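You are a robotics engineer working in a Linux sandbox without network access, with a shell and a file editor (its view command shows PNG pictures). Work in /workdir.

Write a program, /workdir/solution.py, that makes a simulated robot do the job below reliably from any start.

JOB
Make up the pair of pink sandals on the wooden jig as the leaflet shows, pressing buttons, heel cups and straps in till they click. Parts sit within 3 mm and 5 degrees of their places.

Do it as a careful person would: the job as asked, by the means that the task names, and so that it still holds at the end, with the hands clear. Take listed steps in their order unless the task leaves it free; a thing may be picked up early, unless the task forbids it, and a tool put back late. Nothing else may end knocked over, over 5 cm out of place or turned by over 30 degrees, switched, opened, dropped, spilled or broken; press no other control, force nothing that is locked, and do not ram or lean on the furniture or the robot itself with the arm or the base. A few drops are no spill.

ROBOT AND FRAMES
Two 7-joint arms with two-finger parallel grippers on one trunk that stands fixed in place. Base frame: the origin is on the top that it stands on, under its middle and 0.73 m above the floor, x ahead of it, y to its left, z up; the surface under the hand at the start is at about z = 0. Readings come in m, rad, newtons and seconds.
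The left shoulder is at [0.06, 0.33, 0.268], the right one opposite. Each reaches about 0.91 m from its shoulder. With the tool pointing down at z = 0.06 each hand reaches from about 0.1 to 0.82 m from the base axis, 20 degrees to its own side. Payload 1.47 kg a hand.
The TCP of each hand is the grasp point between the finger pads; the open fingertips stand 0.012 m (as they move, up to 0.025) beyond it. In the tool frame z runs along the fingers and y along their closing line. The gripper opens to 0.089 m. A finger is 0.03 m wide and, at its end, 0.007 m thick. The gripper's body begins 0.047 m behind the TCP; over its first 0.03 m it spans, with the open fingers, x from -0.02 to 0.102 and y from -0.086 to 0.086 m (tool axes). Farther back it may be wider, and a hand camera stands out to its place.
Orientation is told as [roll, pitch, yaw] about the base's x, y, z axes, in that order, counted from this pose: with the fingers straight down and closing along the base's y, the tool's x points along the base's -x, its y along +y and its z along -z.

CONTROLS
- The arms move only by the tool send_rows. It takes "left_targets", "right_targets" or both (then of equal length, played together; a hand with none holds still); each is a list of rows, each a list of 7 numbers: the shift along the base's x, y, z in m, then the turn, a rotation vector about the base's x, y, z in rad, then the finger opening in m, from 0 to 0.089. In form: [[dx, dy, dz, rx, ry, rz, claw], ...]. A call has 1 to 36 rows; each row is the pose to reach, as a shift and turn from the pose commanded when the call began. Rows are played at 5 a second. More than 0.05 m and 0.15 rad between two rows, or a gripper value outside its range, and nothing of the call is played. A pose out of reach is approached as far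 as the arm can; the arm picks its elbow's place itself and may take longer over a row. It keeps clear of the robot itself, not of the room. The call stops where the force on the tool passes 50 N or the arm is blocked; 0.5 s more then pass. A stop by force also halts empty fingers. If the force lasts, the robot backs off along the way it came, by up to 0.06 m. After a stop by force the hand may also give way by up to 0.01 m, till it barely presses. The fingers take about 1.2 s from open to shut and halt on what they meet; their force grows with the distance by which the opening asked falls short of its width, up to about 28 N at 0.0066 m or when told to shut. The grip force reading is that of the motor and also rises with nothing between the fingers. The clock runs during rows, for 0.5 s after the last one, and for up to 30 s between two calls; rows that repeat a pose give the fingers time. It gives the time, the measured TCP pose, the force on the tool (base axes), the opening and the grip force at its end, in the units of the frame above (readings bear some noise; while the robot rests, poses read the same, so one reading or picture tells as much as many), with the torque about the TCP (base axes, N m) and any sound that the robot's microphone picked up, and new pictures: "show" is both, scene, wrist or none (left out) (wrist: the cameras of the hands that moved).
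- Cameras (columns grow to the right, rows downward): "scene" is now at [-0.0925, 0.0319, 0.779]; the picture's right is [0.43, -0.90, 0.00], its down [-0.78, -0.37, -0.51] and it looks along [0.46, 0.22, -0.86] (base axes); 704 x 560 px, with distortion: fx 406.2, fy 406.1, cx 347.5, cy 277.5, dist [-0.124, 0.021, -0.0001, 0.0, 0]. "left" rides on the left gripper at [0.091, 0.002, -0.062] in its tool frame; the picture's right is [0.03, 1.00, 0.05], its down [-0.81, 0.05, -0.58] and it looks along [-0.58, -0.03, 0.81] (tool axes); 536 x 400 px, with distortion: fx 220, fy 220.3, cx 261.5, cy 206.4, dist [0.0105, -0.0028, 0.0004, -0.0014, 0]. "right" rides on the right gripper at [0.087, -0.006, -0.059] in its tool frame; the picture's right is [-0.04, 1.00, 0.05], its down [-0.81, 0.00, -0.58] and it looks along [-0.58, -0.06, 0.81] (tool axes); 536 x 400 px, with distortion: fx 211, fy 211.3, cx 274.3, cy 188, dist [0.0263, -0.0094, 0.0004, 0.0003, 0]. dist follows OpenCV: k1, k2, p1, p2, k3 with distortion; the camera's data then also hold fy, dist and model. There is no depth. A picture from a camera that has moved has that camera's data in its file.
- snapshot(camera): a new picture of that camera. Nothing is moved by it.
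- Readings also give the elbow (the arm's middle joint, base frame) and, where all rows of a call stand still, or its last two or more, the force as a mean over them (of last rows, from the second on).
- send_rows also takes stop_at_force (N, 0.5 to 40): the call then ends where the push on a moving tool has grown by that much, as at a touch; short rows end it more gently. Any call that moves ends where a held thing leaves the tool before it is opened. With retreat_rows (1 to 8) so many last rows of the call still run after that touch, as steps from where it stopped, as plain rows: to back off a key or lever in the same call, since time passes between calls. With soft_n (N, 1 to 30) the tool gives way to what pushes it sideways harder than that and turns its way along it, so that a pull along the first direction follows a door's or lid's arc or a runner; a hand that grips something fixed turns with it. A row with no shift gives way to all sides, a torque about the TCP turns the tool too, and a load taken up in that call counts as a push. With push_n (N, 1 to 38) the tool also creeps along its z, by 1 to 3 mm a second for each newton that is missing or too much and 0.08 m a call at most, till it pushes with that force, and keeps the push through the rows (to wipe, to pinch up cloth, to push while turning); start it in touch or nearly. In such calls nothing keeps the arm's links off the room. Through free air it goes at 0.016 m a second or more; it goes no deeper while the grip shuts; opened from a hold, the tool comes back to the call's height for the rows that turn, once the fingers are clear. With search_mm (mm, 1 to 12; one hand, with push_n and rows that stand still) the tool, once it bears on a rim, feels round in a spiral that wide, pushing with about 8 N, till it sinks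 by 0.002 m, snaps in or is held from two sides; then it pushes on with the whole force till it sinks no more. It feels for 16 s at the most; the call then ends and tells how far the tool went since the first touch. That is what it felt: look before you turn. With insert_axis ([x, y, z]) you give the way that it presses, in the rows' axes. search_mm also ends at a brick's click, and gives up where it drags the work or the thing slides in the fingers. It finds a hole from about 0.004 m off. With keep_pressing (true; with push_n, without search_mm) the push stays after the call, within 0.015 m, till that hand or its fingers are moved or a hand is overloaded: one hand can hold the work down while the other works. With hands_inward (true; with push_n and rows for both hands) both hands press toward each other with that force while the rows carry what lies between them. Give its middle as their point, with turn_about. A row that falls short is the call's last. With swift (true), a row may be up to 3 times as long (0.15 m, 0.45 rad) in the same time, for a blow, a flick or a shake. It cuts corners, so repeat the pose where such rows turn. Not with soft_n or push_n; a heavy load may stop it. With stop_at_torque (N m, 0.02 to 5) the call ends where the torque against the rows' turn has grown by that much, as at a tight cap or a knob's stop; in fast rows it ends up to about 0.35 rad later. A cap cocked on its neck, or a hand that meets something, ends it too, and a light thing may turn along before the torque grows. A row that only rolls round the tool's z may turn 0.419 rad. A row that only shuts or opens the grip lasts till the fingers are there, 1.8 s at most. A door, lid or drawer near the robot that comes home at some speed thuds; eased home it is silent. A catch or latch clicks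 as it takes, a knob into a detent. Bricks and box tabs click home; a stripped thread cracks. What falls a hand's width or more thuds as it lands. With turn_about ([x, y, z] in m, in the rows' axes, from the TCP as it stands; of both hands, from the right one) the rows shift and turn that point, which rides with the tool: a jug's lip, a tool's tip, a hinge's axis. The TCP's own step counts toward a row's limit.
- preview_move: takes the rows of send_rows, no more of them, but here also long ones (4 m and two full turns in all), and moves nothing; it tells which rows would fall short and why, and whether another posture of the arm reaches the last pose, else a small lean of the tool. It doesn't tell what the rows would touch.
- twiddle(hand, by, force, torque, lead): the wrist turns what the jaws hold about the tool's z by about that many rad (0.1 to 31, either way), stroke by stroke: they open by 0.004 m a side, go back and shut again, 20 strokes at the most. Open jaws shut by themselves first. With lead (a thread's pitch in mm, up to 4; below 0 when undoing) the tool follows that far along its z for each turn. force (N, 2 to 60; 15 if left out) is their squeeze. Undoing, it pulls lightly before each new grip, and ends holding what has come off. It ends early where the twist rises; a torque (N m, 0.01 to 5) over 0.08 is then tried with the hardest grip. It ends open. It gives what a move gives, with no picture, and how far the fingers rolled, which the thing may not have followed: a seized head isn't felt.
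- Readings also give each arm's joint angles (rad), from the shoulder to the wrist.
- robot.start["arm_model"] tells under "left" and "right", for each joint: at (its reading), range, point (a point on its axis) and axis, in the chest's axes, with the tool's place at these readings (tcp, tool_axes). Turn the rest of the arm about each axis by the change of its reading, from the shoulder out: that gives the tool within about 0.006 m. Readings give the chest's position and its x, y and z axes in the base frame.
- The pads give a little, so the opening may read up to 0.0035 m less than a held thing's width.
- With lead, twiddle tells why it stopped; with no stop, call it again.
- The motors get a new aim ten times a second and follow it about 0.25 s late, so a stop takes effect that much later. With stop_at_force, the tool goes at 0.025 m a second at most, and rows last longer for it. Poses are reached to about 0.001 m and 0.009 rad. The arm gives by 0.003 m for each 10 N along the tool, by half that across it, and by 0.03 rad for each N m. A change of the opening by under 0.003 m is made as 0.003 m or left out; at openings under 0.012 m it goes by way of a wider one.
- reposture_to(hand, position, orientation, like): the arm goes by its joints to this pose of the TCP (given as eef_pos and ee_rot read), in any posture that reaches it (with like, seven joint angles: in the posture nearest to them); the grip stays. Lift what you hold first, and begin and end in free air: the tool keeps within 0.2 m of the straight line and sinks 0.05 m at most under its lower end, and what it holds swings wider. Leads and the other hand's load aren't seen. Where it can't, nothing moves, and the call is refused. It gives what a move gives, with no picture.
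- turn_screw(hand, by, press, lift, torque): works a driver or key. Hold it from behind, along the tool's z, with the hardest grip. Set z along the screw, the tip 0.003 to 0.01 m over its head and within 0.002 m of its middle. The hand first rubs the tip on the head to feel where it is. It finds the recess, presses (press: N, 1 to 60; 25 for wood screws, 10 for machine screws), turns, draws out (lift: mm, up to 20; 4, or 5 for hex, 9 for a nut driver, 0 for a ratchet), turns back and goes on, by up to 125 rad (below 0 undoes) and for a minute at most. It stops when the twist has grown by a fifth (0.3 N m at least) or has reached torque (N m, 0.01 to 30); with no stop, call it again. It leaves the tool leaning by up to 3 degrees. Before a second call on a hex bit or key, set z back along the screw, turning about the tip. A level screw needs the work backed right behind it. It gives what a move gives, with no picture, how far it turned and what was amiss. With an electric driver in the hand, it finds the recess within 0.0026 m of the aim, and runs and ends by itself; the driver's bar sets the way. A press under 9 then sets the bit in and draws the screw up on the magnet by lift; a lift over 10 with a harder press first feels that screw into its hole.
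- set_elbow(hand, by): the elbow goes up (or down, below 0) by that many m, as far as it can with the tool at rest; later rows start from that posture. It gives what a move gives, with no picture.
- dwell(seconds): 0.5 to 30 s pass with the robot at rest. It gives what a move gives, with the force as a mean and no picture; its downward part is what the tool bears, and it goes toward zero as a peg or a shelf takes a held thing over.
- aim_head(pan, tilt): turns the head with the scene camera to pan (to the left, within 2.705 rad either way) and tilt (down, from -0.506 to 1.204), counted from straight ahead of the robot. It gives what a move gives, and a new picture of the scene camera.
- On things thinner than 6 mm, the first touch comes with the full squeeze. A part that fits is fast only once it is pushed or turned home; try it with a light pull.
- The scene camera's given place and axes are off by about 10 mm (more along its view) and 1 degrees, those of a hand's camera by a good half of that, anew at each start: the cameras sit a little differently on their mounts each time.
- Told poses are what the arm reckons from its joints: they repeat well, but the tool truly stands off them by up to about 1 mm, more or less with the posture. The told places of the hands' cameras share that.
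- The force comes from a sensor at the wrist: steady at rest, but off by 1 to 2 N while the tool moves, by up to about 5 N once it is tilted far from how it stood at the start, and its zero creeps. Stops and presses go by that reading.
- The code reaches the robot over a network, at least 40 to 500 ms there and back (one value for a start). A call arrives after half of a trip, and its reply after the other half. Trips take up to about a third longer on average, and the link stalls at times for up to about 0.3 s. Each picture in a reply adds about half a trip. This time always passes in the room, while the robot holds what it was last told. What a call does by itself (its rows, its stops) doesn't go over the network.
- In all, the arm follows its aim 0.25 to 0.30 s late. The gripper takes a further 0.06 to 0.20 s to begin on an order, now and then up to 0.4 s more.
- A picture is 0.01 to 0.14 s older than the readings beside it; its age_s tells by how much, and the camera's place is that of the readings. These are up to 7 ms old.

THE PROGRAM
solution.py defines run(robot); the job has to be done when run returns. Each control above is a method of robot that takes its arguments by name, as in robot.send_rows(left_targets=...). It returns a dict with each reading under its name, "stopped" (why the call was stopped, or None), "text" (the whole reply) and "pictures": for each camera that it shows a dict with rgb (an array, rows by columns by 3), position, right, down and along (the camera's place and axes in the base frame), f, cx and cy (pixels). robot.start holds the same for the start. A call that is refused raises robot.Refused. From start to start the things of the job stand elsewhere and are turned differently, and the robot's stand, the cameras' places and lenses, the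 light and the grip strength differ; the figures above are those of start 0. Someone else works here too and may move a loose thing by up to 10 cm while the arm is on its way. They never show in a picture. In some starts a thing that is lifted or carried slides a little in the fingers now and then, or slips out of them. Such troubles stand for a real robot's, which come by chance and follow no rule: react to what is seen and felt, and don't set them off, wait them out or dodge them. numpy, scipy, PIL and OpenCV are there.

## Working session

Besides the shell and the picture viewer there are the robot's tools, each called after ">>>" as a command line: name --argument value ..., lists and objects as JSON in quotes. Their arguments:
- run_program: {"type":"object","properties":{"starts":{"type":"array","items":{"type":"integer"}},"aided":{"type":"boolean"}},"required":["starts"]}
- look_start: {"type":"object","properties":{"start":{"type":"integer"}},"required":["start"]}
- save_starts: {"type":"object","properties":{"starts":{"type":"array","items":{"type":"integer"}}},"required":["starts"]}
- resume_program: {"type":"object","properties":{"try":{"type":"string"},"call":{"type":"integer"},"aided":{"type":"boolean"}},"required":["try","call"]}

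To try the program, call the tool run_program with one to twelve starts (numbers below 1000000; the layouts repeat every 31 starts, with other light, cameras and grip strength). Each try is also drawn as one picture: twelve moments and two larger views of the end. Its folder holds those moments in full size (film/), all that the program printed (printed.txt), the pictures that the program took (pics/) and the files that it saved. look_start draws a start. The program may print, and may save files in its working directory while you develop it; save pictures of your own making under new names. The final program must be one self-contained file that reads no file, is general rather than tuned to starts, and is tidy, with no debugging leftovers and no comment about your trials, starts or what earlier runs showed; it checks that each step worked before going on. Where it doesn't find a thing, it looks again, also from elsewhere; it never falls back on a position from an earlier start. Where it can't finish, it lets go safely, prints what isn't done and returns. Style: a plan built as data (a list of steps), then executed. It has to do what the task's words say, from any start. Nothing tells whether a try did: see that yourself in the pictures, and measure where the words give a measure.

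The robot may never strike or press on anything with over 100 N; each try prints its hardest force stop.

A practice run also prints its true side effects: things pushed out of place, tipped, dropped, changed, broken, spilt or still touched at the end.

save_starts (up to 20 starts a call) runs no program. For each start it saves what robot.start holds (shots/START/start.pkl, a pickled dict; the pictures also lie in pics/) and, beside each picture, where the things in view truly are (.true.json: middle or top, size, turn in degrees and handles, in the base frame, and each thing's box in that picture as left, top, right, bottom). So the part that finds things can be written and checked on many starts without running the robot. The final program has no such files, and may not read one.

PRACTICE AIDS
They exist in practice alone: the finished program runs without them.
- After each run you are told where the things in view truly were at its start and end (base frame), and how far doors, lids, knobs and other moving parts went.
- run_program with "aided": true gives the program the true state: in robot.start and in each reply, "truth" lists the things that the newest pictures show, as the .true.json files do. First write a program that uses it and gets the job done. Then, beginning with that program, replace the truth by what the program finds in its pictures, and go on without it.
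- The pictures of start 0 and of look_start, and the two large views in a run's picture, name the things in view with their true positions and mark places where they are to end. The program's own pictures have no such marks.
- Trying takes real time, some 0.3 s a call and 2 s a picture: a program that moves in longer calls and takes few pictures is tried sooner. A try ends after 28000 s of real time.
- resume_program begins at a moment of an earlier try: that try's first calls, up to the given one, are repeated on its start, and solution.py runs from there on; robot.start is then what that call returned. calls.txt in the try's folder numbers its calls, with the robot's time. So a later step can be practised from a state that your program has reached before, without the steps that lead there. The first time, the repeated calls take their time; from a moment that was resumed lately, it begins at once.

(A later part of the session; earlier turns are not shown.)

```bash
cd /workdir && cat src/00_head.py src/30_fit.py src/90_run.py
```

```text
"""Makes up the pair of pink sandals on the wooden jig.

The hand cameras are calibrated from a survey of the bench. Every part is then found by fitting its
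shape to the pictures, measured again in the fingers, set on its seat, checked there and, if it
snaps, pressed till it clicks. A part that can't go straight to its seat, because it lies on its
side or beyond the reach of a hand, is first put down on a free spot and taken anew.
"""
import functools
import itertools
from collections import Counter, namedtuple

import cv2
import numpy as np
from scipy import fft, ndimage, sparse
from scipy.spatial import KDTree
from scipy.spatial.transform import Rotation

MM, DEG = 0.001, np.pi / 180
X, Y, Z = np.eye(3)
norm = np.linalg.norm


# ---------------------------------------------------------------- poses (4 x 4 matrices)

def rot(vector):
    return cv2.Rodrigues(np.array(vector, float))[0]


def rotvec(matrix):
    return Rotation.from_matrix(matrix[:3, :3]).as_rotvec()


def frame(place=(0, 0, 0), axes=np.eye(3)):
    pose = np.eye(4)
    pose[:3, :3], pose[:3, 3] = axes, place
    return pose


def inv(pose):
    return frame(-pose[:3, :3].T @ pose[:3, 3], pose[:3, :3].T)


def apply(pose, points):
    return np.asarray(points) @ pose[:3, :3].T + pose[:3, 3]


def nudged(pose, step):
    """The pose shifted by step[:3] and turned about its origin by step[3:], in base axes."""
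    return frame(pose[:3, 3] + step[:3], rot(step[3:6]) @ pose[:3, :3])


def gap(goal, pose):
    """The step that nudges pose into goal."""
    return np.r_[goal[:3, 3] - pose[:3, 3], rotvec(goal[:3, :3] @ pose[:3, :3].T)]


def raised(pose, height):
    return frame(pose[:3, 3] + Z * height, pose[:3, :3])


def at_height(pose, height):
    return raised(pose, height - pose[2, 3])


def unit(vectors):
    return vectors / np.maximum(norm(vectors, axis=-1, keepdims=True), 1e-12)


def levelling(up):
    """The shortest turn that makes this direction vertical."""
    axis = np.cross(up, Z)
    return rot((unit(axis) if norm(axis) > 1e-6 else Y) * np.arctan2(norm(axis), up[2]))


def bearing(vector):
    return np.arctan2(vector[1], vector[0])


def wrapped(angle):
    return (angle + np.pi) % (2 * np.pi) - np.pi


# ---------------------------------------------------------------- fitting shapes to pictures

def first_hits(rays, triangles):
    """For rays from the origin: at what multiple each first meets a triangle, and which one."""
    a, b, c = triangles.transpose(1, 0, 2)
    walls = np.cross(a, b), np.cross(b, c), np.cross(c, a)
    volume = (walls[0] * c).sum(1)
    facing = np.flatnonzero(volume < 0)
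    if not len(facing):
        return np.full(len(rays), np.inf), np.zeros(len(rays), int)
    u, v, w = (rays @ wall[facing].T for wall in walls)
    reach = np.where((u <= 0) & (v <= 0) & (w <= 0), volume[facing] / np.minimum(u + v + w, -1e-20), np.inf)
    return reach.min(1), facing[reach.argmin(1)]


class Contour:
    """Points along those edges of a shape that a view shows, about three pixels apart."""

    def __init__(self, view, shape, pose, scale, screens):
        self.view = view
        seen = apply(pose, shape.points * scale) - view.eye
        triangles = seen[shape.faces]
        front = np.linalg.det(triangles) < 0
        a, b, left, right, stuff = shape.edges.T
        mark = left < 0
        rim = front[left] != front[right]
        seam = (shape.stuff[left] != shape.stuff[right]) & ~rim
        flip = np.where(rim, front[right], shape.stuff[right] > shape.stuff[left])
        stuff = np.where(flip, shape.stuff[right], stuff)
        drawn = np.where(mark, (seen[a] @ pose[:3, 2] < 0) == right, rim | ((shape.creases | seam) & front[left]))
        depth = seen @ view.pose[:3, 2]
        drawn &= (np.minimum(depth[a], depth[b]) > 0.02) & (stuff != MATERIALS.index("unseen"))
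        a, b = np.where(flip, b, a)[drawn], np.where(flip, a, b)[drawn]
        pixels = view.project(seen + view.eye)
        along = pixels[b] - pixels[a]
        ends = np.r_[0, np.cumsum(np.minimum(norm(along, axis=1), 400))]
        stations = np.arange(1, ends[-1], max(3, ends[-1] / 450))
        edge = np.searchsorted(ends, stations) - 1
        share = ((stations - ends[edge]) / (ends[edge + 1] - ends[edge]))[:, None]
        points = shape.points[a[edge]] * (1 - share) + shape.points[b[edge]] * share
        outward = unit(along[edge]) @ [[0, 1], [-1, 0]]
        stuff, mark, rim = stuff[drawn][edge], (mark | seam)[drawn][edge], rim[drawn][edge]
        rays = apply(pose, points * scale) - view.eye
        pixels = view.project(rays + view.eye)
        keep = view.shows(pixels)
        keep[keep] = first_hits(rays[keep], triangles)[0] > 0.994
        beyond = view.rays(pixels + 1.5 * outward) * (rays @ view.pose[:3, 2])[:, None]
        for screen in screens:
            for probe in (beyond, 2 * rays - beyond):
                keep[keep] = first_hits(probe[keep], screen - view.eye)[0] > 0.97
        reach, face = first_hits(beyond[keep], triangles)
        self.points, self.outward, self.stuff = points[keep], outward[keep], stuff[keep]
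        self.signed = mark[keep] | (rim[keep] & (np.isinf(reach) | (shape.stuff[face] != self.stuff)))
        self.pixels = pixels[keep]

    def search(self, span):
        """Looks across the contour for the picture's edges: sets their offsets and their clarity."""
        steps = np.arange(-span - 2, span + 2.1, 0.5)
        spots = self.pixels[:, None] + steps[:, None] * self.outward[:, None]
        aside = (self.outward @ [[0, 1], [-1, 0]])[:, None]
        colours = sum(cv2.remap(self.view.rgb, (spots + k * aside).astype(np.float32), None, cv2.INTER_LINEAR,
                                borderMode=cv2.BORDER_REPLICATE) for k in (-1, 0, 1)) / 3
        mix = np.where(self.signed[:, None], MIXES[self.stuff], (.4, .3, .2))
        level = (colours * mix[:, None]).sum(2)
        fall = level[:, 1:-5] + level[:, 2:-4] - level[:, 4:-2] - level[:, 5:-1]
        ridge = 2 * level[:, 3:-3] - 2 * np.maximum(level[:, :-6], level[:, 6:])
        line = (self.stuff == MATERIALS.index("line"))[:, None]
        strength = np.where(line, ridge, np.where(self.signed[:, None], fall, abs(fall)))
        crest = np.where(line, 2 * level[:, 3:-3] - level[:, :-6] - level[:, 6:], strength)
        light = colours.mean((1, 2))[:, None] + 25
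        clarity = np.tanh(np.maximum(strength[:, 1:-1] - 3, 0) / (0.2 * light))
        before, peak, after = crest[:, :-2], crest[:, 1:-1], crest[:, 2:]
        clarity *= (peak >= before) & (peak > after)
        steps = steps[4:-4]
        best = np.arange(len(level)), (clarity / (1 + (steps / span) ** 2)).argmax(1)
        bend = np.minimum(before[best] - 2 * peak[best] + after[best], -1e-6)
        self.offsets = steps[best[1]] + np.clip(0.25 * (before[best] - after[best]) / bend, -.25, .25)
        self.clarity = clarity[best]

    def misses(self, pose, scale):
        pixels = self.view.project(apply(pose, self.points * scale))
        return ((pixels - self.pixels) * self.outward).sum(1) - self.offsets


def contours(views, shape, pose, scale, span, screens=()):
    found = [Contour(view, shape, pose, scale, screens) for view in views]
    found = [contour for contour in found if len(contour.points) > 5]
    for contour in found:
        contour.search(span)
    return found


class Fit:
    """The pose in which a shape's edges best meet those in the views.

    slack: how far the guess may be off, as shifts and turns along the given axes, then in scale.
    score: the share of the shape's visible edges that the pictures bear out.
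    """

    def __init__(self, views, shape, guess, scale, slack, spans=(7, 4, 2.5, 1.5), screens=(), axes=np.eye(3)):
        def posed(state):
            step = state * slack
            return nudged(guess, np.r_[axes @ step[:3], axes @ step[3:6]]), scale * (1 + step[6])

        def misses(state):
            return np.concatenate([contour.misses(*posed(state)) for contour in found])

        slack, state = np.array(slack, float), np.zeros(7)
        self.pose, self.scale, self.score, self.count = guess, scale, 0.0, 0
        for span in spans:
            found = contours(views, shape, *posed(state), span, screens)
            if not found:
                return
            clarity = np.concatenate([contour.clarity for contour in found])
            trust = np.concatenate([np.where(contour.signed, 1, 0.4) for contour in found])
            miss = misses(state)
            slope = np.stack([(misses(state + 0.01 * e) - miss) / 0.01 for e in np.eye(7)], 1)
            step = np.zeros(7)
            for spread in span * np.array([1, .6, .4, .3, .25, .25]):
                weight = clarity * trust / (1 + ((miss + slope @ step) / spread) ** 2)
                step = -np.linalg.solve(slope.T * weight @ slope + np.eye(7), slope.T @ (weight * miss) + state)
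            state = state + step
        met = np.minimum(clarity * 3, 1) * np.exp(-(misses(state) / 0.8) ** 2)
        self.pose, self.scale = posed(state)
        self.score, self.count = (met * trust).sum() / trust.sum(), len(met)


# ---------------------------------------------------------------- the plan

Step = namedtuple("Step", "action seat")

# The leaflet, picture by picture: the part, the layers that it goes on, and its places on the left sandal.
LEAFLET = [("outsole", ["jig"], [(0, SANDAL_OFFSET)]),
           ("midsole", ["outsole"], [(0, 0)]),
           ("footbed", ["outsole", "midsole"], [(0, 0)]),
           ("button", ["footbed"], DOWELS),
           ("heel cup", ["footbed"], DOWELS[:1]),
           ("buckle strap", ["footbed"], [STRAPS["buckle strap"]["at"]]),
           ("flower strap", ["footbed"], [STRAPS["flower strap"]["at"]])]
PLAN = [Step(action, Seat(kind, sandal, layers[0], (*place, sum(THICKNESS[layer] for layer in layers))))
        for kind, layers, places in LEAFLET for sandal in SIDES for place in places
        for action in (["place"] if kind in SOLES else ["place", "press"])]
ATTEMPTS = 10


def describe(step):
    return f"{step.action} the {step.seat.kind} of the {'left' if step.seat.sandal == LEFT else 'right'} sandal"


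def open_steps(bench):
    """The steps of the plan that are still to do."""
    parts = {part.seat: part for part in bench.parts} if bench else {}
    return [step for step in PLAN if step.seat not in parts or (step.action == "press" and not parts[step.seat].clicked)]


def run(robot):
    maker, attempts = Maker(robot), Counter()

    def attempt(action, *arguments):
        try:
            action(*arguments)
        except (Setback, robot.Refused, ValueError, IndexError, cv2.error) as setback:
            print(f"Setback: {setback}")
            return False
        return True

    while (steps := open_steps(maker.bench)) and attempts[steps[0]] < ATTEMPTS:
        attempts[steps[0]] += 1
        note("=====", describe(steps[0]))
        if maker.bench is None:
            attempt(maker.survey)
        elif not attempt(getattr(maker, steps[0].action), steps[0].seat):
            for remedy in (maker.put_back, maker.let_go, maker.seek_strays):
                attempt(remedy)
    for arm in maker.arms:
        attempt(maker.park, arm)
    print("Not done: " + "; ".join(map(describe, steps)) if steps else "Both sandals are made up.")
```

```bash
cd /workdir && cat src/25_view.py src/50_bench.py
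```

```text
# ---------------------------------------------------------------- pictures and calibration

def told_camera(picture):
    return frame(picture["position"], rot(rotvec(np.c_[picture["right"], picture["down"], picture["along"]])))


class Grid:
    """Square cells between two corners in the xy plane of a pose; x runs along the first index."""

    def __init__(self, low, high, step, pose=np.eye(4)):
        self.pose, self.step = pose @ frame((*low, 0)), step
        self.size = tuple(round((b - a) / step) for a, b in zip(low, high))

    def places(self, cells):
        return cells * self.step @ self.pose[:3, :2].T + self.pose[:3, 3]

    def cells(self, places):
        cells = (places - self.pose[:3, 3]) @ self.pose[:3, :2] / self.step + 0.5
        return cells.astype(np.int32).clip(0, np.subtract(self.size, 1))

    def hull(self, places):
        """The cells that lie among these places."""
        corners = cv2.convexHull(self.cells(places)[:, ::-1].copy())
        return cv2.fillConvexPoly(np.zeros(self.size, np.uint8), corners, 1) > 0


class View:
    """A hand camera's picture, freed of lens distortion, and where it was taken from."""

    def __init__(self, arm, picture):
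        self.arm, self.hand = arm, hand_shape(arm.opening)
        self.lens = np.array([[picture["f"], 0, picture["cx"] - 0.5],
                              [0, picture.get("fy", picture["f"]), picture["cy"] - 0.5], [0, 0, 1]])
        height, width = picture["rgb"].shape[:2]
        warp = cv2.initUndistortRectifyMap(self.lens, np.array(picture.get("dist", np.zeros(5))), None,
                                           self.lens, (width, height), cv2.CV_32FC1)
        self.raw = cv2.remap(picture["rgb"], *warp, cv2.INTER_CUBIC, borderMode=cv2.BORDER_REPLICATE)
        self.filled = (warp[0] > 0) & (warp[0] < width - 1) & (warp[1] > 0) & (warp[1] < height - 1)
        self.told = told_camera(picture) @ inv(arm.told_mount)
        self.jacobian = arm.chain(arm.joints)[2]
        self.features = None
        self.update()

    def update(self):
        """Takes up the arm's present calibration."""
        self.tool = nudged(self.told, self.jacobian @ self.arm.joint_errors)
        self.pose = self.tool @ self.arm.mount
        self.eye = self.pose[:3, 3]
        self.rgb = cv2.GaussianBlur(self.raw * self.arm.gains, (0, 0), 0.6)
        free = self.filled & (self.shadow(self.hand, self.tool, 1) == 0)
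        self.free = cv2.erode(free.astype(np.uint8), np.ones((5, 5)), borderValue=0)
        pixels = np.indices(free.shape)[::-1, 2::4, 2::4]
        steepness = -unit(self.rays(pixels.reshape(2, -1).T))[:, 2].reshape(pixels.shape[1:]).astype(np.float32)
        self.steepness = (cv2.resize(steepness, free.shape[::-1]) - 0.3).clip(0) * self.free

    def project(self, points):
        seen = (points - self.eye) @ (self.pose[:3, :3] @ self.lens.T)
        return seen[..., :2] / np.maximum(seen[..., 2:], 1e-3)

    def rays(self, pixels):
        return np.c_[pixels, np.ones(len(pixels))] @ np.linalg.inv(self.lens).T @ self.pose[:3, :3].T

    def shows(self, pixels):
        shown = (pixels > 0).all(-1) & (pixels < np.array(self.free.shape[::-1]) - 1).all(-1)
        columns, rows = pixels[shown].round().astype(int).T
        shown[shown] = self.free[rows, columns] > 0
        return shown

    def flatten(self, image, grid, height=0):
        """An image of this view laid onto a grid, and how well the view shows each cell."""
        plane = grid.pose @ frame(Z * height)
        warp = self.lens @ (inv(self.pose) @ plane)[:3, [1, 0, 3]] * (grid.step, grid.step, 1)
        return [cv2.warpPerspective(layer, warp, grid.size[::-1], flags=cv2.INTER_LINEAR | cv2.WARP_INVERSE_MAP)
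                for layer in (image, self.steepness)]

    def tint(self, material):
        """For each pixel, from 0 to 1, how surely it has the material's colour."""
        red, green, blue = np.log(self.rgb + 10).transpose(2, 0, 1)
        red, blue = red - green, blue - green
        if material == "pink":
            return ((np.minimum(red + blue, 3 * (red - blue)) - 0.2) / 0.3).clip(0, 1)
        return ((-red - abs(blue + 0.03) - 0.17) / 0.2).clip(0, 1)

    def shadow(self, shape, pose, scale):
        """The pixels that the shape would cover."""
        mask = np.zeros(self.raw.shape[:2], np.uint8)
        points = apply(pose, shape.points * scale)
        front = np.linalg.det((points - self.eye)[shape.faces]) < 0
        for corners in (self.project(points).clip(-2000, 2000) * 8).round().astype(np.int32)[shape.faces[front]]:
            cv2.fillConvexPoly(mask, corners, 1, shift=3)
        return mask


def balance_colours(arm, views):
    """Sets the camera's gains so that the bench top in front of the robot comes out a middle grey."""
    samples = [view.flatten(view.raw, Grid((0.05, -0.3), (0.5, 0.3), 0.005)) for view in views if view.arm is arm]
    levels = np.log(np.vstack([colours[weight > 0] for colours, weight in samples]) + 1.0)
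    hues = levels - levels.mean(1, keepdims=True)
    hue = np.median(hues, 0)
    for _ in range(5):
        hue = hues[np.argsort(norm(hues - hue, axis=1))[:len(hues) // 3]].mean(0)
    arm.gains = (100 / np.exp(hue + np.median(levels))).astype(np.float32)


def feature_tracks(views):
    """Spots seen in three views or more: for each sighting its view, its spot and its camera ray."""
    for view in views:
        if view.features is None:
            sift = cv2.SIFT_create(nfeatures=1000, contrastThreshold=0.012, enable_precise_upscale=True)
            spots, looks = sift.detectAndCompute(cv2.cvtColor(view.raw, cv2.COLOR_RGB2GRAY), view.free)
            rays = view.rays(np.array([spot.pt for spot in spots])) @ view.pose[:3, :3]
            view.features = rays, np.sqrt(looks / looks.sum(1, keepdims=True))
    groups = {}
    for (i, one), (j, other) in itertools.combinations(enumerate(views), 2):
        likeness = one.features[1] @ other.features[1].T
        a, b = np.arange(len(likeness)), likeness.argmax(1)
        clear = (likeness.argmax(0)[b] == a) & (1 - likeness[a, b] < 0.65 * (1 - np.partition(likeness, -2)[:, -2]))
        a, b = a[clear], b[clear]
        u, v = one.features[0][a] @ one.pose[:3, :3].T, other.features[0][b] @ other.pose[:3, :3].T
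        across, base = np.cross(u, v), other.eye - one.eye
        depths = [(np.cross(base, ray) * across).sum(1) / ((across ** 2).sum(1) + 1e-12) for ray in (v, u)]
        meet = (abs(unit(across) @ base) < 0.03) & (np.minimum(*depths) > 0.06) & (np.maximum(*depths) < 0.8)
        for p, q in zip(a[meet], b[meet]):
            group = groups.get((i, p), {(i, p)}) | groups.get((j, q), {(j, q)})
            groups.update(dict.fromkeys(group, group))
    tracks = sorted({tuple(sorted(group)) for group in groups.values()})
    tracks = [track for track in tracks if 3 <= len(track) == len(dict(track))]
    if len(tracks) < 30:
        raise Setback("the pictures have too little in common to calibrate the cameras")
    seen_in, spot, number = np.array([(i, k, p) for k, track in enumerate(tracks) for i, p in track]).T
    return seen_in, spot, np.array([views[i].features[0][p] for i, p in zip(seen_in, number)])


def calibrate(arms, views):
    """Finds how each camera sits on its hand and how far the joints misread; returns the spots located."""
    seen_in, spot, rays = feature_tracks(views)
    spreads = np.r_[[0.02] * 3, [0.03] * 3, [0.0008] * 7]
    firsts = np.flatnonzero(np.diff(spot, prepend=-1))

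    def settings(state):
        return {arm: (nudged(arm.told_mount, values[:6]), values[6:])
                for arm, values in zip(arms, state.reshape(len(arms), -1) * spreads)}

    def locate(state):
        setting = settings(state)
        cameras = np.array([nudged(view.told, view.jacobian @ setting[view.arm][1]) @ setting[view.arm][0]
                            for view in views])[seen_in]
        turns, eyes = cameras[:, :3, :3], cameras[:, :3, 3]
        sight = unit(np.einsum("nij,nj->ni", turns, rays))
        across = (np.eye(3) - sight[:, :, None] * sight[:, None]) * ((weights / depths) ** 2)[:, None, None]
        hold = np.add.reduceat(across, firsts) + 1e-9 * np.eye(3)
        places = np.linalg.solve(hold, np.add.reduceat(across @ eyes[:, :, None], firsts))[:, :, 0]
        seen = np.einsum("nji,nj->ni", turns, places[spot] - eyes)
        depth = np.maximum(seen[:, 2], 0.03)
        return (seen[:, :2] / depth[:, None] - rays[:, :2]) * views[0].lens[0, 0], depth, places, hold

    state, weights, depths = np.zeros(len(arms) * len(spreads)), np.ones(len(spot)), np.full(len(spot), 0.3)
    for spread in np.geomspace(24, 0.7, 14):
        misses, depths, _, _ = locate(state)
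        weights = 1 / (1 + (misses ** 2).sum(1) / spread ** 2)
        misses, distances, _, hold = locate(state)
        trust = weights * (distances > 0.06) * (np.linalg.eigvalsh(hold)[spot, 0] > 0.1)
        slope = np.array([(locate(state + 1e-3 * e)[0] - misses) * trust[:, None] * 1e3 for e in np.eye(len(state))])
        slope, misses = slope.reshape(len(state), -1), (misses * trust[:, None]).ravel()
        state -= np.linalg.solve(slope @ slope.T + 0.16 * np.eye(len(state)), slope @ misses + 0.16 * state)
    for arm, (mount, joint_errors) in settings(state).items():
        arm.mount, arm.joint_errors = mount, joint_errors
        balance_colours(arm, views)
    for view in views:
        view.update()
    misses, _, places, hold = locate(state)
    agreed = np.add.reduceat(norm(misses, axis=1) < 0.8, firsts) >= 3
    return places[agreed & (np.linalg.eigvalsh(hold)[:, 0] > 0.3)]


# ---------------------------------------------------------------- the bench

KIT = Counter({("button", 0): 4, **{(kind, 0): 2 for kind in UPPERS},
               **{key: 1 for key in itertools.product(SOLES, SIDES)}})
WORK_AREA = (-0.1, -0.65), (0.98, 1.078)
LEAFLET_LEAN, LEAFLET_SIZE = np.tan(30 * DEG), (0.19, 0.42, 0.265)
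RACK_HEIGHT, CLUTTER_HEIGHT = 0.0125, 0.06
RACK_REACH = 0.445  # the racks stand right beside the jig; wood farther aside is another bench
MARGINS = SNUG, NEAR, WIDE = 0, 0.0075, 0.02


class Bench:
    """The jig, the parts that have been found, and a chart of everything else.

    For each cell, the chart has the height of what stands there (heights) or may stand there (doubts),
    whether a part can be put down there (usable), and how likely a dropped one would be lost (hazards).
    """

    def __init__(self, jig, parts):
        self.jig, self.parts = jig, parts
        self.scale, self.table = jig.scale, jig.pose[2, 3]
        self.grid = Grid((-0.7, -1.1), (0.5, 1.1), 0.0025, self.jig.pose)
        self.places = self.grid.places(np.stack(np.indices(self.grid.size), -1))
        self.heights = np.zeros(self.grid.size, np.float32)
        self.doubts = self.usable = self.hazards = self.heights

    @property
    def missing(self):
        return KIT - Counter((part.kind, part.side) for part in self.parts)

    def lacks(self, kinds):
        return any(kind in kinds for kind, _ in self.missing)

    def admit(self, found, least):
        """Adds those of the found parts that are missing, the surest first."""
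        for part in sorted(found, key=lambda part: -part.score):
            twice = any(other.kind == part.kind and norm(other.middle - part.middle) < 0.012 for other in self.parts)
            if part.score > least and (part.kind, part.side) in self.missing and not twice:
                self.parts.append(part)

    def take_stock(self, views, low, high):
        """Adds those missing parts that the views show between two corners."""
        found = []
        for level in LEVELS:
            if self.lacks(SOLES):
                found += find_soles(views, low, high, self.jig, self.parts, *level)
                self.admit(found, SURE)
        for material in COLOURED:
            if self.lacks(COLOURED[material]):
                found += find_small_parts(views, material, low, high, self.jig, self.parts)
        self.admit(found, LIKELY)

    def surfaces(self, views):
        """The cells that look like wood, and those that look neither like it nor like the bare top."""
        votes, weights = 0, 1e-6
        for view in views:
            colours, weight = view.flatten(np.dstack([view.rgb, cover(view, self.parts)]), self.grid, 0.006)
            red, green, blue = np.log(colours[..., :3] + 10).transpose(2, 0, 1)
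            red, blue, weight = red - green, blue - green, cv2.erode(weight ** 3 * (colours[..., 3] == 0), None)
            smooth = cv2.morphologyEx(green, cv2.MORPH_GRADIENT, np.ones((3, 3))) < 0.15
            looks = smooth & (np.hypot(red, blue) < 0.22), (red > 0.05) & (red - blue > 0.3) & (red + blue < 0.25)
            votes, weights = votes + weight * np.array(looks), weights + weight
        bare, wood = votes / weights
        other = ndimage.binary_closing((bare + wood < 0.3) & (weights > 0.01), iterations=2)
        nearest = ndimage.distance_transform_edt(weights < 0.01, return_distances=False, return_indices=True)
        return ndimage.binary_opening(wood[*nearest] > 0.5, iterations=4), ndimage.binary_opening(other, iterations=4)

    def chart(self, views, spots, arms):
        """Charts the racks, other loose things, and the leaflets that lean in a row against the wall."""
        wood, other = self.surfaces(views)
        x, y, _ = apply(inv(self.jig.pose), self.places).transpose(2, 0, 1)
        wood, other = wood & (abs(y) < RACK_REACH), other | (wood & (abs(y) > RACK_REACH))
        for part in self.parts:
            if part.kind in SOLES or part.skin[:, 2].min() < self.table + 0.002:
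                taken = self.grid.hull(part.skin)
                wood, other = wood & ~taken, other & ~taken
        spots = apply(inv(self.jig.pose), spots)
        edge, (depth, width, top) = JIG_SIZE[0] * MM * self.scale / 2, LEAFLET_SIZE
        printed = spots[(spots[:, 0] > edge) & (abs(spots[:, 1]) < width / 2) & (spots[:, 2] > 0.025)]
        foot = np.median(printed @ (1, 0, -LEAFLET_LEAN)) if len(printed) > 8 else edge + 0.02
        middles = np.array([part.middle for part in self.parts + [self.jig]])
        spread = abs(apply(inv(self.jig.pose), middles)[:, 1]).max() + 0.1
        leaflets = ((x - foot) / LEAFLET_LEAN).clip(0, top) * ((abs(y) < width / 2) | (abs(y) > spread))
        walls = (x > foot + depth) | (abs(y) > abs(y).max() - 0.01)
        self.heights = np.maximum.reduce([leaflets, walls, RACK_HEIGHT * ndimage.binary_erosion(wood)])
        self.doubts = CLUTTER_HEIGHT * other
        self.hazards = ndimage.gaussian_filter(1.0 * ((x > foot) | other | (abs(y) > spread)), 0.075 / self.grid.step)
        self.usable = self.grid.hull(np.vstack([middles] + [arm.shoulder for arm in arms])) & (abs(y) < spread - 0.1)

    def on(self, seat):
        return next((part for part in self.parts if part.seat == seat), None)

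    def on_jig(self, part):
        return (abs(apply(inv(self.jig.pose), part.middle)[:2]) < np.multiply(JIG_SIZE, MM * self.scale / 2)).all()

    def confirm(self, views, part, least, slack=1):
        """Whether the views show the part about where it is thought to be; if so, its pose is put right."""
        screens = [other.triangles for other in self.parts if other is not part
                   and norm(other.middle - part.middle) < other.shape.radius + part.shape.radius + 0.05]
        lean = 0.001 if part.kind in (*SOLES, "jig") else 0.01
        slack = (.003, .003, .0004 * slack, lean * slack, lean * slack, .04 * (part.kind != "button"), 0)
        fit = Fit(views, part.shape, part.pose, part.scale, slack, screens=screens)
        note("confirm", part.kind, fit.score, fit.count, gap(fit.pose, part.pose) * 1000, part=part, pose=fit.pose)
        if fit.score < least or fit.count < 20:
            return False
        if part.kind == "button":
            seen = Part(part.kind, 0, fit)
            if button_by_hole(views, seen, screens) is not seen:
                return False
        part.pose = fit.pose
        return True


class Relief:
    """How high the bench is everywhere, with all parts on it but one, and that grown by some margins."""

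    def __init__(self, bench, without=None):
        self.bench, heights = bench, np.zeros(bench.grid.size, np.float32)
        triangles = np.vstack([part.triangles for part in bench.parts + [bench.jig] if part is not without])
        triangles = triangles[np.argsort(triangles[..., 2].max(1))]
        for corners, top in zip(bench.grid.cells(triangles)[..., ::-1].copy(), triangles[..., 2].max(1)):
            cv2.fillConvexPoly(heights, corners, top - bench.table)
        heights = np.maximum(heights, bench.heights).astype(np.float32)
        self.levels = {}
        for margin, doubt in zip(MARGINS, (0, 0.4, 1)):
            disc = cv2.getStructuringElement(cv2.MORPH_ELLIPSE, (2 * round(margin / bench.grid.step) + 1,) * 2)
            self.levels[margin] = cv2.dilate(np.maximum(heights, doubt * bench.doubts, dtype=np.float32), disc)

    def sunk(self, points, margin):
        """For each set of points, how deep the deepest lies in the relief."""
        cells = self.bench.grid.cells(points)
        return (self.levels[margin][cells[..., 0], cells[..., 1]] - points[..., 2]).max(-1) + self.bench.table

    def free_spots(self, radius, arms, count):
        """Places spread over the bare top, each with at least this much room around it."""
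        taken = (self.levels[NEAR] > MM) | (arms[0].intrusion(self.bench.places[:, :, None]) > -0.04)
        room = ndimage.distance_transform_edt(~taken) * self.bench.grid.step * self.bench.usable
        merit = np.where(room > radius, room.clip(0, radius + 0.04), -np.inf)
        merit -= 0.1 * norm(self.bench.places - self.bench.jig.middle, axis=2)
        spots = []
        while len(spots) < count and np.isfinite(merit.max()):
            spots.append(self.bench.places.reshape(-1, 3)[merit.argmax()])
            merit[norm(self.bench.places - spots[-1], axis=2) < 0.08] = -np.inf
        return spots
```

```bash
cd /workdir && cat src/40_find.py; cat t9.py dev/held.py; cat dev/again.py dev/rec.py dev/full.py; cat lg.py
```

```text
# ---------------------------------------------------------------- finding the jig and the parts

FAINT, LIKELY, SURE = 0.35, 0.42, 0.55  # scores of a fit
COLOURED = {"pink": UPPERS, "teal": ("button",)}

# The ways in which each kind of part comes to rest: its own direction that then points up.
RESTS = {"button": [Z, X, -Z], "heel cup": [Z, X, unit((-0.44, 0, -0.9))]}
RESTS.update({kind: [Z] for kind in SOLES}, **{kind: [Z, X, -Z] for kind in STRAPS})
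# The heights and leans at which soles are looked for: flat on the bench first, then propped on other things.
LEVELS = [(0.01, [0 * X])] + [(height, [0 * X, .25 * X, -.25 * X, .17 * Y, -.17 * Y]) for height in (.022, .036, .05)]


class Part:
    """The jig or a part of the kit, and where it was last seen. Once fitted, a part has its seat."""

    def __init__(self, kind, side, fit):
        self.kind, self.side, self.shape = kind, side, SHAPES[kind, side]
        self.pose, self.scale = fit.pose, fit.scale
        self.score = fit.score * min(1, fit.count / (2 * self.shape.radius / MM))  # a mere glimpse proves little
        self.evidence = (self.score - FAINT) * fit.count
        self.seat, self.clicked = None, False

    @property
    def middle(self):
        return apply(self.pose, self.shape.middle * self.scale)

    @property
    def skin(self):
        return apply(self.pose, self.shape.skin * self.scale)

    @property
    def triangles(self):
        return apply(self.pose, self.shape.points * self.scale)[self.shape.faces]


def cover(view, parts):
    """The pixels of a view that these parts take up, with a small margin."""
    mask = sum((view.shadow(part.shape, part.pose, part.scale) for part in parts), np.zeros_like(view.free))
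    return cv2.dilate(mask, np.ones((5, 5))) > 0


def best_views(views, place, count):
    """The views that show the place from nearest and steepest."""
    views = [view for view in views if view.shows(view.project(place + 0.03 * np.array([X, -X, Y, -Y]))).sum() > 2]
    return sorted(views, key=lambda view: norm(view.eye - place) ** 2 / (view.eye - place)[2])[:count]


def edge_field(views, grid, height):
    """The direction of the edge that the views show in each cell, as a complex number of twice its angle."""
    total, weights = 0, 1e-4
    for view in views:
        colours, weight = view.flatten(view.rgb, grid, height)
        along_x, along_y = np.gradient(cv2.GaussianBlur(np.log(colours + 10), (0, 0), 0.7), axis=(0, 1))
        field = ((along_x + 1j * along_y) ** 2).sum(2)
        weight = cv2.erode(weight, np.ones((5, 5))) ** 3
        total, weights = total + weight * field / (abs(field) + 0.01), weights + weight
    return ndimage.gaussian_filter(total / weights, 0.8)


def outline_matches(field, grid, loops, count):
    """The best places for any of the closed loops in a field of edges, as level poses."""
    spectrum, best, yaws = fft.fft2(field), np.zeros(grid.size), np.zeros(grid.size)
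    for loop, yaw in itertools.product(loops, np.arange(0, 360, 4) * DEG):
        points = loop @ (1, 1j) * np.exp(1j * yaw) / grid.step
        along = np.roll(points, 1) - np.roll(points, -1)
        stencil = np.zeros(grid.size, np.complex64)
        np.add.at(stencil, (points.real.round().astype(int), points.imag.round().astype(int)), -along / along.conj())
        score = fft.ifft2(spectrum * fft.fft2(stencil).conj()).real / len(points)
        yaws[score > best] = yaw
        best = np.maximum(best, score)
    peaks = np.argwhere((best == ndimage.maximum_filter(best, 15)) & (best > 0.2))
    peaks = sorted(peaks, key=lambda cell: -best[*cell])[:count]
    return [frame(grid.places(cell), rot(Z * yaws[*cell])) for cell in peaks]


def find_jig(views, low, high, spots):
    """The jig, whose size and height are those of the kit and the bench."""
    levels = np.arange(-0.01, 0.035, MM)
    top = levels[np.exp(-((spots[:, 2:] - levels) / 0.002) ** 2).sum(0).argmax()]
    corners = np.array(oblong(0, 0, 0, *JIG_SIZE))[:, :2] * MM
    rim = np.vstack(np.linspace(corners, np.roll(corners, -1, 0), 30, endpoint=False, axis=1))
    grid, found = Grid(low, high, 0.003), []
    field = edge_field(views, grid, top)
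    for size in np.linspace(0.9, 1.1, 9):
        for pose, yaw in itertools.product(outline_matches(field, grid, [rim * size], 2), (0, np.pi)):
            guess = at_height(pose, top - THICKNESS["jig"] * MM) @ frame(axes=rot(Z * yaw))
            fit = Fit(best_views(views, pose[:3, 3], 5), SHAPES["jig", 0], guess, size,
                      (.005, .005, .004, 0, 0, .03, .03), (9, 6, 4, 3, 2, 1.5))
            found.append(Part("jig", 0, fit))
    if not any(jig.score > SURE for jig in found):
        raise Setback("the jig isn't to be seen")
    return max(found, key=lambda jig: jig.score)


def sole_kind(views, pose):
    """Which layer a sole at this pose is, by its colour."""
    samples = [view.flatten(view.rgb, Grid((-0.06, -0.015), (0.06, 0.015), 0.003, pose)) for view in views]
    red, green, blue = np.median(np.vstack([colours[weight > 0] for colours, weight in samples]), 0)
    return "outsole" if red < 90 and red < 1.4 * blue else "midsole" if red > 1.25 * green else "footbed"


def find_soles(views, low, high, jig, known, height, leans):
    """The soles between two corners that have their top about so high, other than those that are known."""
    grid, top = Grid(low, high, 0.003), jig.pose[2, 3] + height
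    loops, found = [outline(side) * MM * jig.scale for side in SIDES], []
    for pose in outline_matches(edge_field(views, grid, top), grid, loops, 12):
        pose = at_height(pose, top)
        if not (near := best_views(views, pose[:3, 3], 4)):
            continue
        kind, tries = sole_kind(near, pose), []
        alike = [part for part in known if part.kind == kind]
        if len(alike) > 1 or any(norm((part.middle - pose[:3, 3])[:2]) < 0.02 for part in alike):
            continue
        for side, yaw, lean in itertools.product([-part.side for part in alike] or SIDES, (0, np.pi), leans):
            guess = pose @ frame(-Z * THICKNESS[kind] * MM, rot(lean) @ rot(Z * yaw))
            fit = Fit(near, SHAPES[kind, side], guess, jig.scale, (.005,) * 3 + (.05,) * 3 + (0,), (9, 6, 4, 2.5, 1.5))
            tries.append(Part(kind, side, fit))
        found.append(max(tries, key=lambda part: part.score))
    return found


def coloured_points(views, material, low, high, table):
    """The places over the bench where the views agree in showing the material's colour."""
    grid, tints, points = Grid(low, high, 0.003), [view.tint(material) for view in views], []
    for height in table + np.arange(0.002, 0.09, 0.004):
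        tint, weight = np.stack([view.flatten(image, grid, height) for view, image in zip(views, tints)], 1)
        agreed = ((tint * weight).sum(0) > 0.6 * weight.sum(0)) & (((tint > 0.4) & (weight > 0)).sum(0) > 1)
        points.append(grid.places(np.argwhere(agreed)) + Z * height)
    return np.vstack(points)


def button_by_hole(views, button, screens):
    """The button, turned over if the views show its hole on the other face."""
    votes = 0
    for view in views:
        toward = unit(view.eye - button.middle) @ button.pose[:3, 2]
        face = button.pose @ frame(Z * 8.5 * MM * (toward > 0))
        green, weight = view.flatten(view.rgb[..., 1].copy(), Grid((-0.007,) * 2, (0.008,) * 2, MM, face))
        if abs(toward) > 0.4 and weight.all():
            rim = np.median([green[0], green[-1], green[:, 0], green[:, -1]])
            hole = cv2.blur(green, (3, 3))[5:-5, 5:-5].min() < 0.6 * rim
            votes += (1 if hole == (toward < 0) else -1) / norm(view.eye - button.middle)
    if votes >= 0:
        return button
    pose = button.pose @ frame(2 * button.shape.middle * button.scale, rot(Y * np.pi))
    return Part("button", 0, Fit(views, button.shape, pose, button.scale, (.002,) * 3 + (.02, .02, 0, 0), screens=screens))


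class Blob:
    """A spot of colour, as the views show it on small screens set square to their lines of sight."""
    STEP, CELLS = 0.003, 48

    def __init__(self, views, material, centre, known):
        self.material, self.centre, self.views, self.screens = material, centre, [], []
        self.neighbours = [part for part in known if norm(part.middle - centre) < 0.07 + part.shape.radius]
        alike = [part for part in self.neighbours if part.kind in COLOURED[material]]
        corner = np.full(2, self.STEP * self.CELLS / 2)
        for view in best_views(views, centre, 6):
            axes = levelling(unit(centre - view.eye)).T
            odds, weight = view.flatten((view.tint(material) - 0.4) * ~cover(view, alike),
                                        Grid(-corner, corner, self.STEP, frame(centre, axes)))
            if (odds[16:-16, 16:-16] > 0).sum() > 12:
                self.views.append(view)
                self.screens.append((axes, fft.rfft2(odds * (weight > 0))))

    def poses(self, shape, scale, turns, floor, ceiling):
        """The poses, with the foot between two heights, in which the shape's coloured side best covers the spot."""
        coloured = shape.skin_stuff == MATERIALS.index(self.material)
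        points, normals = (shape.skin[coloured] - shape.middle) * scale / self.STEP, shape.skin_normals[coloured]
        shifts, scores = np.argwhere(np.ones((17, 17, 19))) - (8, 8, 13), 0
        for axes, spectrum in self.screens:
            turn, point = np.nonzero(axes[:, 2] @ turns @ normals.T < 0)
            rows, columns = ((axes.T @ turns)[:, :2] @ points.T)[turn, :, point].round().astype(int).T
            stencils = np.zeros((len(turns), self.CELLS, self.CELLS), np.float32)
            stencils[turn, rows, columns] = 1
            rows, columns = (shifts @ axes[:, :2] + self.CELLS / 2).round().astype(int).T
            scores += fft.irfft2(spectrum * fft.rfft2(stencils).conj())[:, rows, columns]
        feet = (turns[:, 2] @ (shape.solid - shape.middle).T).min(1, keepdims=True) * scale
        feet = feet + self.centre[2] + shifts[:, 2] * self.STEP
        scores[(feet < floor) | (feet > ceiling)] = -np.inf
        merit, poses = scores.max(1), []
        for _ in range(4):
            turn, shift = turns[merit.argmax()], shifts[scores[merit.argmax()].argmax()] * self.STEP
            poses.append(frame(self.centre + shift - turn @ shape.middle * scale, turn))
            merit[(turns * turn).sum((1, 2)) > 2.5] = -np.inf
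        return poses

    def identify(self, scale, table):
        """The part that best explains the spot: one at rest, or else one that leans any way."""
        tries, screens = [], [part.triangles for part in self.neighbours]
        for leaning in (False, True):
            for kind in COLOURED[self.material]:
                turns = [rot(Z * yaw) @ levelling(up) for up in RESTS[kind] for yaw in np.arange(0, 360, 10) * DEG]
                turns = np.array(turns + list(Rotation.random(1500, 0).as_matrix()) * leaning)
                slack = (.004, .004, .004) + (.2 if leaning else .04,) * 2 + (.2, 0)
                for pose in self.poses(SHAPES[kind, 0], scale, turns, table - 0.003, table + (.06 if leaning else .016)):
                    fit = Fit(self.views, SHAPES[kind, 0], pose, scale, slack, (5, 4, 3, 2, 1.5), screens)
                    tries.append(Part(kind, 0, fit))
            best = max(tries, key=lambda part: part.evidence)
            if best.kind == "button":
                best = button_by_hole(self.views, best, screens)
                if (lift := best.skin[:, 2].min() - table) < 0.007:  # lower than anything that it could lie on
                    best = Part("button", 0, Fit(self.views, best.shape, raised(best.pose, -lift), scale,
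                                                 (.004, .004, 0, .02, .02, 0, 0), screens=screens))
            if best.score > SURE:
                break
        return best


def unexplained(points, views, part):
    """Those of the points that most views don't show within the part's outline."""
    votes = np.zeros(len(points))
    for view in best_views(views, part.middle, 8):
        pixels = view.project(points)
        shown = view.shows(pixels)
        columns, rows = pixels[shown].round().astype(int).T
        votes[shown] += cover(view, [part])[rows, columns] - 0.55
    return points[votes <= 0]


def find_small_parts(views, material, low, high, jig, known):
    """The parts of one colour between two corners, other than those that are known."""
    points, found = coloured_points(views, material, low, high, jig.pose[2, 3]), []
    for part in known:
        if part.kind in COLOURED[material]:
            points = unexplained(points, views, part)
    for _ in range(14):
        crowd = max(KDTree(points).query_ball_point(points[::5], 0.035), key=len, default=[])
        if len(crowd) < 25:
            break
        blob = Blob(views, material, points[crowd].mean(0), known + found)
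        points = np.delete(points, crowd, 0)
        if blob.views and (part := blob.identify(jig.scale, jig.pose[2, 3])).score > LIKELY:
            points = unexplained(points, views, part)
            found.append(part)
    return found


exec(open('dev/again.py').read())
import copy,io,contextlib
# collects in-hand views + seat data
name,upto=sys.argv[1],int(sys.argv[2]);D=[]
def slim(view): return dict(raw=view.raw,gains=view.arm.gains,free=view.free,lens=view.lens,pose=view.pose,tool=view.tool,eye=view.eye)
def hook(F):
    m=Hold.measure;c=Bench.confirm
    def m2(self,view):
        if not hasattr(self,'g0'): self.g0=self.grip
        d=dict(what='held',n=F.n,view=slim(view),kind=self.part.kind,side=self.part.side,scale=self.part.scale,g0=self.g0,opening=self.arm.opening,width=self.width,truth=F.truth,arm=self.arm.name);D.append(d)
        try: m(self,view)
        finally: d['grip']=self.grip
    def c2(self,views,part,*a):
        d=dict(what='confirm',n=F.n,view=slim(views[0]),kind=part.kind,side=part.side,scale=part.scale,before=part.pose,truth=F.truth,others=[(p.kind,p.side,p.pose) for p in self.parts if p is not part and norm(p.middle-part.middle)<.15]);D.append(d)
        r=c(self,views,part,*a);d['pose']=part.pose;return r
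    Hold.measure=m2;Bench.confirm=c2
with contextlib.redirect_stdout(io.StringIO()): mk,F=again(name,hook,upto)
print(name,F.n,len(D));pickle.dump(D,open(f'runs/{name}/held.pkl','wb'))
exec(open('dev/replay.py').read())
def note(*a,**k): pass
def records(*runs):
    for run in runs or [f'017_start{s}' for s in (56,34,39,43,61)]:
        for d in pickle.load(open(f'runs/{run}/held.pkl','rb')):
            v=View.__new__(View);v.__dict__=d['view'];v.rgb=cv2.GaussianBlur(v.raw*v.gains,(0,0),.6);v.steepness=v.free.astype(np.float32);d['v']=v;d['run']=run;d['shape']=SHAPES[d['kind'],d['side']];d['sc']=d['scale']
            if d['what']=='held':
                d['pose']=v.tool@inv(d['grip']);v.free=cv2.erode((v.shadow(hand_shape(d['opening']),v.tool,1)==0).astype(np.uint8),np.ones((5,5)),borderValue=0)
                if d['kind'] in SQUEEZES: d['sc']=d['scale']*(1-(1-d['opening']/d['width'])*d['g0'][:3,1]**2)
            yield d
def draw(v,items,k=2,box=None):
    im=cv2.resize(v.raw[...,::-1].copy(),None,fx=k,fy=k,interpolation=cv2.INTER_CUBIC)
    for (shape,pose,sc),col in zip(items,[(0,255,0),(0,0,255),(255,0,0)]):
        for q in contours([v],shape,pose,sc,2):
            for p in q.pixels: cv2.circle(im,tuple(np.round(((p+.5)*k-.5)*8).astype(int)),7,col,-1,cv2.LINE_AA,3)
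    return im if box is None else im[int(box[1]*k):int(box[3]*k),int(box[0]*k):int(box[2]*k)]
import pickle,os,sys,time,numpy as np
from rp import load
np.set_printoptions(suppress=True,precision=2,linewidth=200)
class Done(BaseException): pass
class Fake:
    class Refused(Exception): pass
    def __init__(s,run,upto=1e9): s.R=load(run);s.start=s.R[0][2];s.i=0;s.n=0;s.upto=upto;s.truth=None
    def __getattr__(s,name):
        def call(**kw):
            s.i+=1
            if s.i>=len(s.R) or s.n>=s.upto: raise Done
            nm,_,r=s.R[s.i]
            if nm!=name: print('DIVERGED at',s.n,nm,name);raise Done
            if isinstance(r,str): raise s.Refused(r)
            s.n+=1
            if r.get('pictures'): s.truth=r.get('truth')
            return r
        return call
def again(run,hook=None,upto=1e9,src=None):
    """replays; returns (globals, maker, fake)"""
    s=open(src or f'runs/{run}/solution.py').read().split('\n\nimport pickle, time, traceback')[0]
    g=sys.modules['__main__'].__dict__;keep=g.get('note');exec(s,g);g['note']=keep or (lambda *a,**k:None);F=Fake(run,upto);M=[]
    init=g['Maker'].__init__
    def i2(self,r): init(self,r);M.append(self)
    g['Maker'].__init__=i2
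    if hook: hook(F)
    try: g['run'](F)
    except Done: pass
    return M[0],F
import pickle, time, traceback
np.set_printoptions(suppress=True, precision=2, linewidth=200)
LOG = open('log.txt', 'w')
def log(*a):
    print(f'[{Rec.n} t{Rec.t:.0f}]', *a, file=LOG, flush=True)
class Rec:
    n = 0; t = 0
    def __init__(s, r):
        s.r = r; s.start = r.start; s.Refused = r.Refused; s.f = open('rec.pkl', 'wb'); pickle.dump(('start', {}, dict(r.start)), s.f); Rec.truth = r.start.get('truth'); Rec.last = r.start
    def __getattr__(s, name):
        def call(**kw):
            try: r = getattr(s.r, name)(**kw)
            except s.r.Refused as e:
                pickle.dump((name, kw, str(e)), s.f); log('REFUSED', name, str(e)); raise
            Rec.n += 1; Rec.t = r.get('t', Rec.t); pickle.dump((name, kw, dict(r)), s.f); s.f.flush()
            if r.get('pictures'): Rec.truth = r.get('truth')
            if 't' in r:
                Rec.last = r
                extra = [l for l in r['text'].split('\n') if not l.startswith(('t:', 'left_', 'right_', 'chest', 'head', 'stops so', 'left joints', 'right joints'))]
                if extra: log('  >', ' | '.join(extra)[:260])
            elif name == 'preview_move' and 'short' in r['text']: log('  >', r['text'][:200])
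            return r
        return call
import sys
def note(*a, part=None, pose=None):
    a = [round(float(x), 3) if isinstance(x, (float, np.floating)) else x for x in a]
    if part is not None and Rec.truth:
        m = apply(pose, part.shape.middle * part.scale); K = [k for k in Rec.truth if part.kind in k['name']]
        if K: k = min(K, key=lambda k: norm(k['centre'] - m)); a += ['vs truth', (m - k['centre']) * 1000, k['tilt']]
    log(*a)
_print, _run = print, run
def print(*a, **k):
    if k: return _print(*a, **k)
    log('PRINT', *a)
    if sys.exc_info()[0] not in (None, Setback): log(traceback.format_exc()[-700:])
    if not str(a[0]).startswith(('Setback', '  ')): _print(str(a[0])[:100])
def run(robot):
    t = time.time()
    try: _run(Rec(robot))
    except Exception: log(traceback.format_exc()); raise
    finally: log('real', time.time() - t, 'cpu', time.process_time())
import sys,re
# lg.py run [from to] [-a]: compact log; default only problems
a=[x for x in sys.argv[1:] if x!='-a'];full='-a' in sys.argv or len(a)>1;lo,hi=(int(a[1]),int(a[2])) if len(a)>2 else (0,1e9)
seen={};step='';n=0
for l in open(f'runs/{a[0]}/log.txt'):
    m=re.match(r'\[(\d+) t\d+\] (.*)',l)
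    if not m: print(l.rstrip()[:160]);continue
    k,s=int(m[1]),re.sub(' +',' ',m[2]).replace('[ ','[').replace(' ]',']').replace('np.float64','')
    s=re.sub(r'stopped in row \d+ \(\w+ hand\): ','',s);s=re.sub(r'; the commanded pose.*','',s);s=re.sub(r'row (\d+)(, \d+)*, (\d+) \(row \d+:',r'\1-\3 (',s)
    if not lo<=k<=hi or 'as much as was asked' in s: continue
    if not full:
        if s.startswith('====='): step=s[6:].replace('the ','').replace(' sandal','');continue
        if not s.startswith(('PRINT','real','stock','!','REF')): continue
        s=s.replace('PRINT ','').replace('Setback: ','')+(' <'+step+'>' if step else '');step=''
    key=re.sub(r'[-\d. ]+','',s)
    if s.startswith('>') or not full:
        seen[key]=seen.get(key,0)+1
        if seen[key]>3: continue
    print(k,s[:170]);n+=1
    if n>70: print('...');break
```

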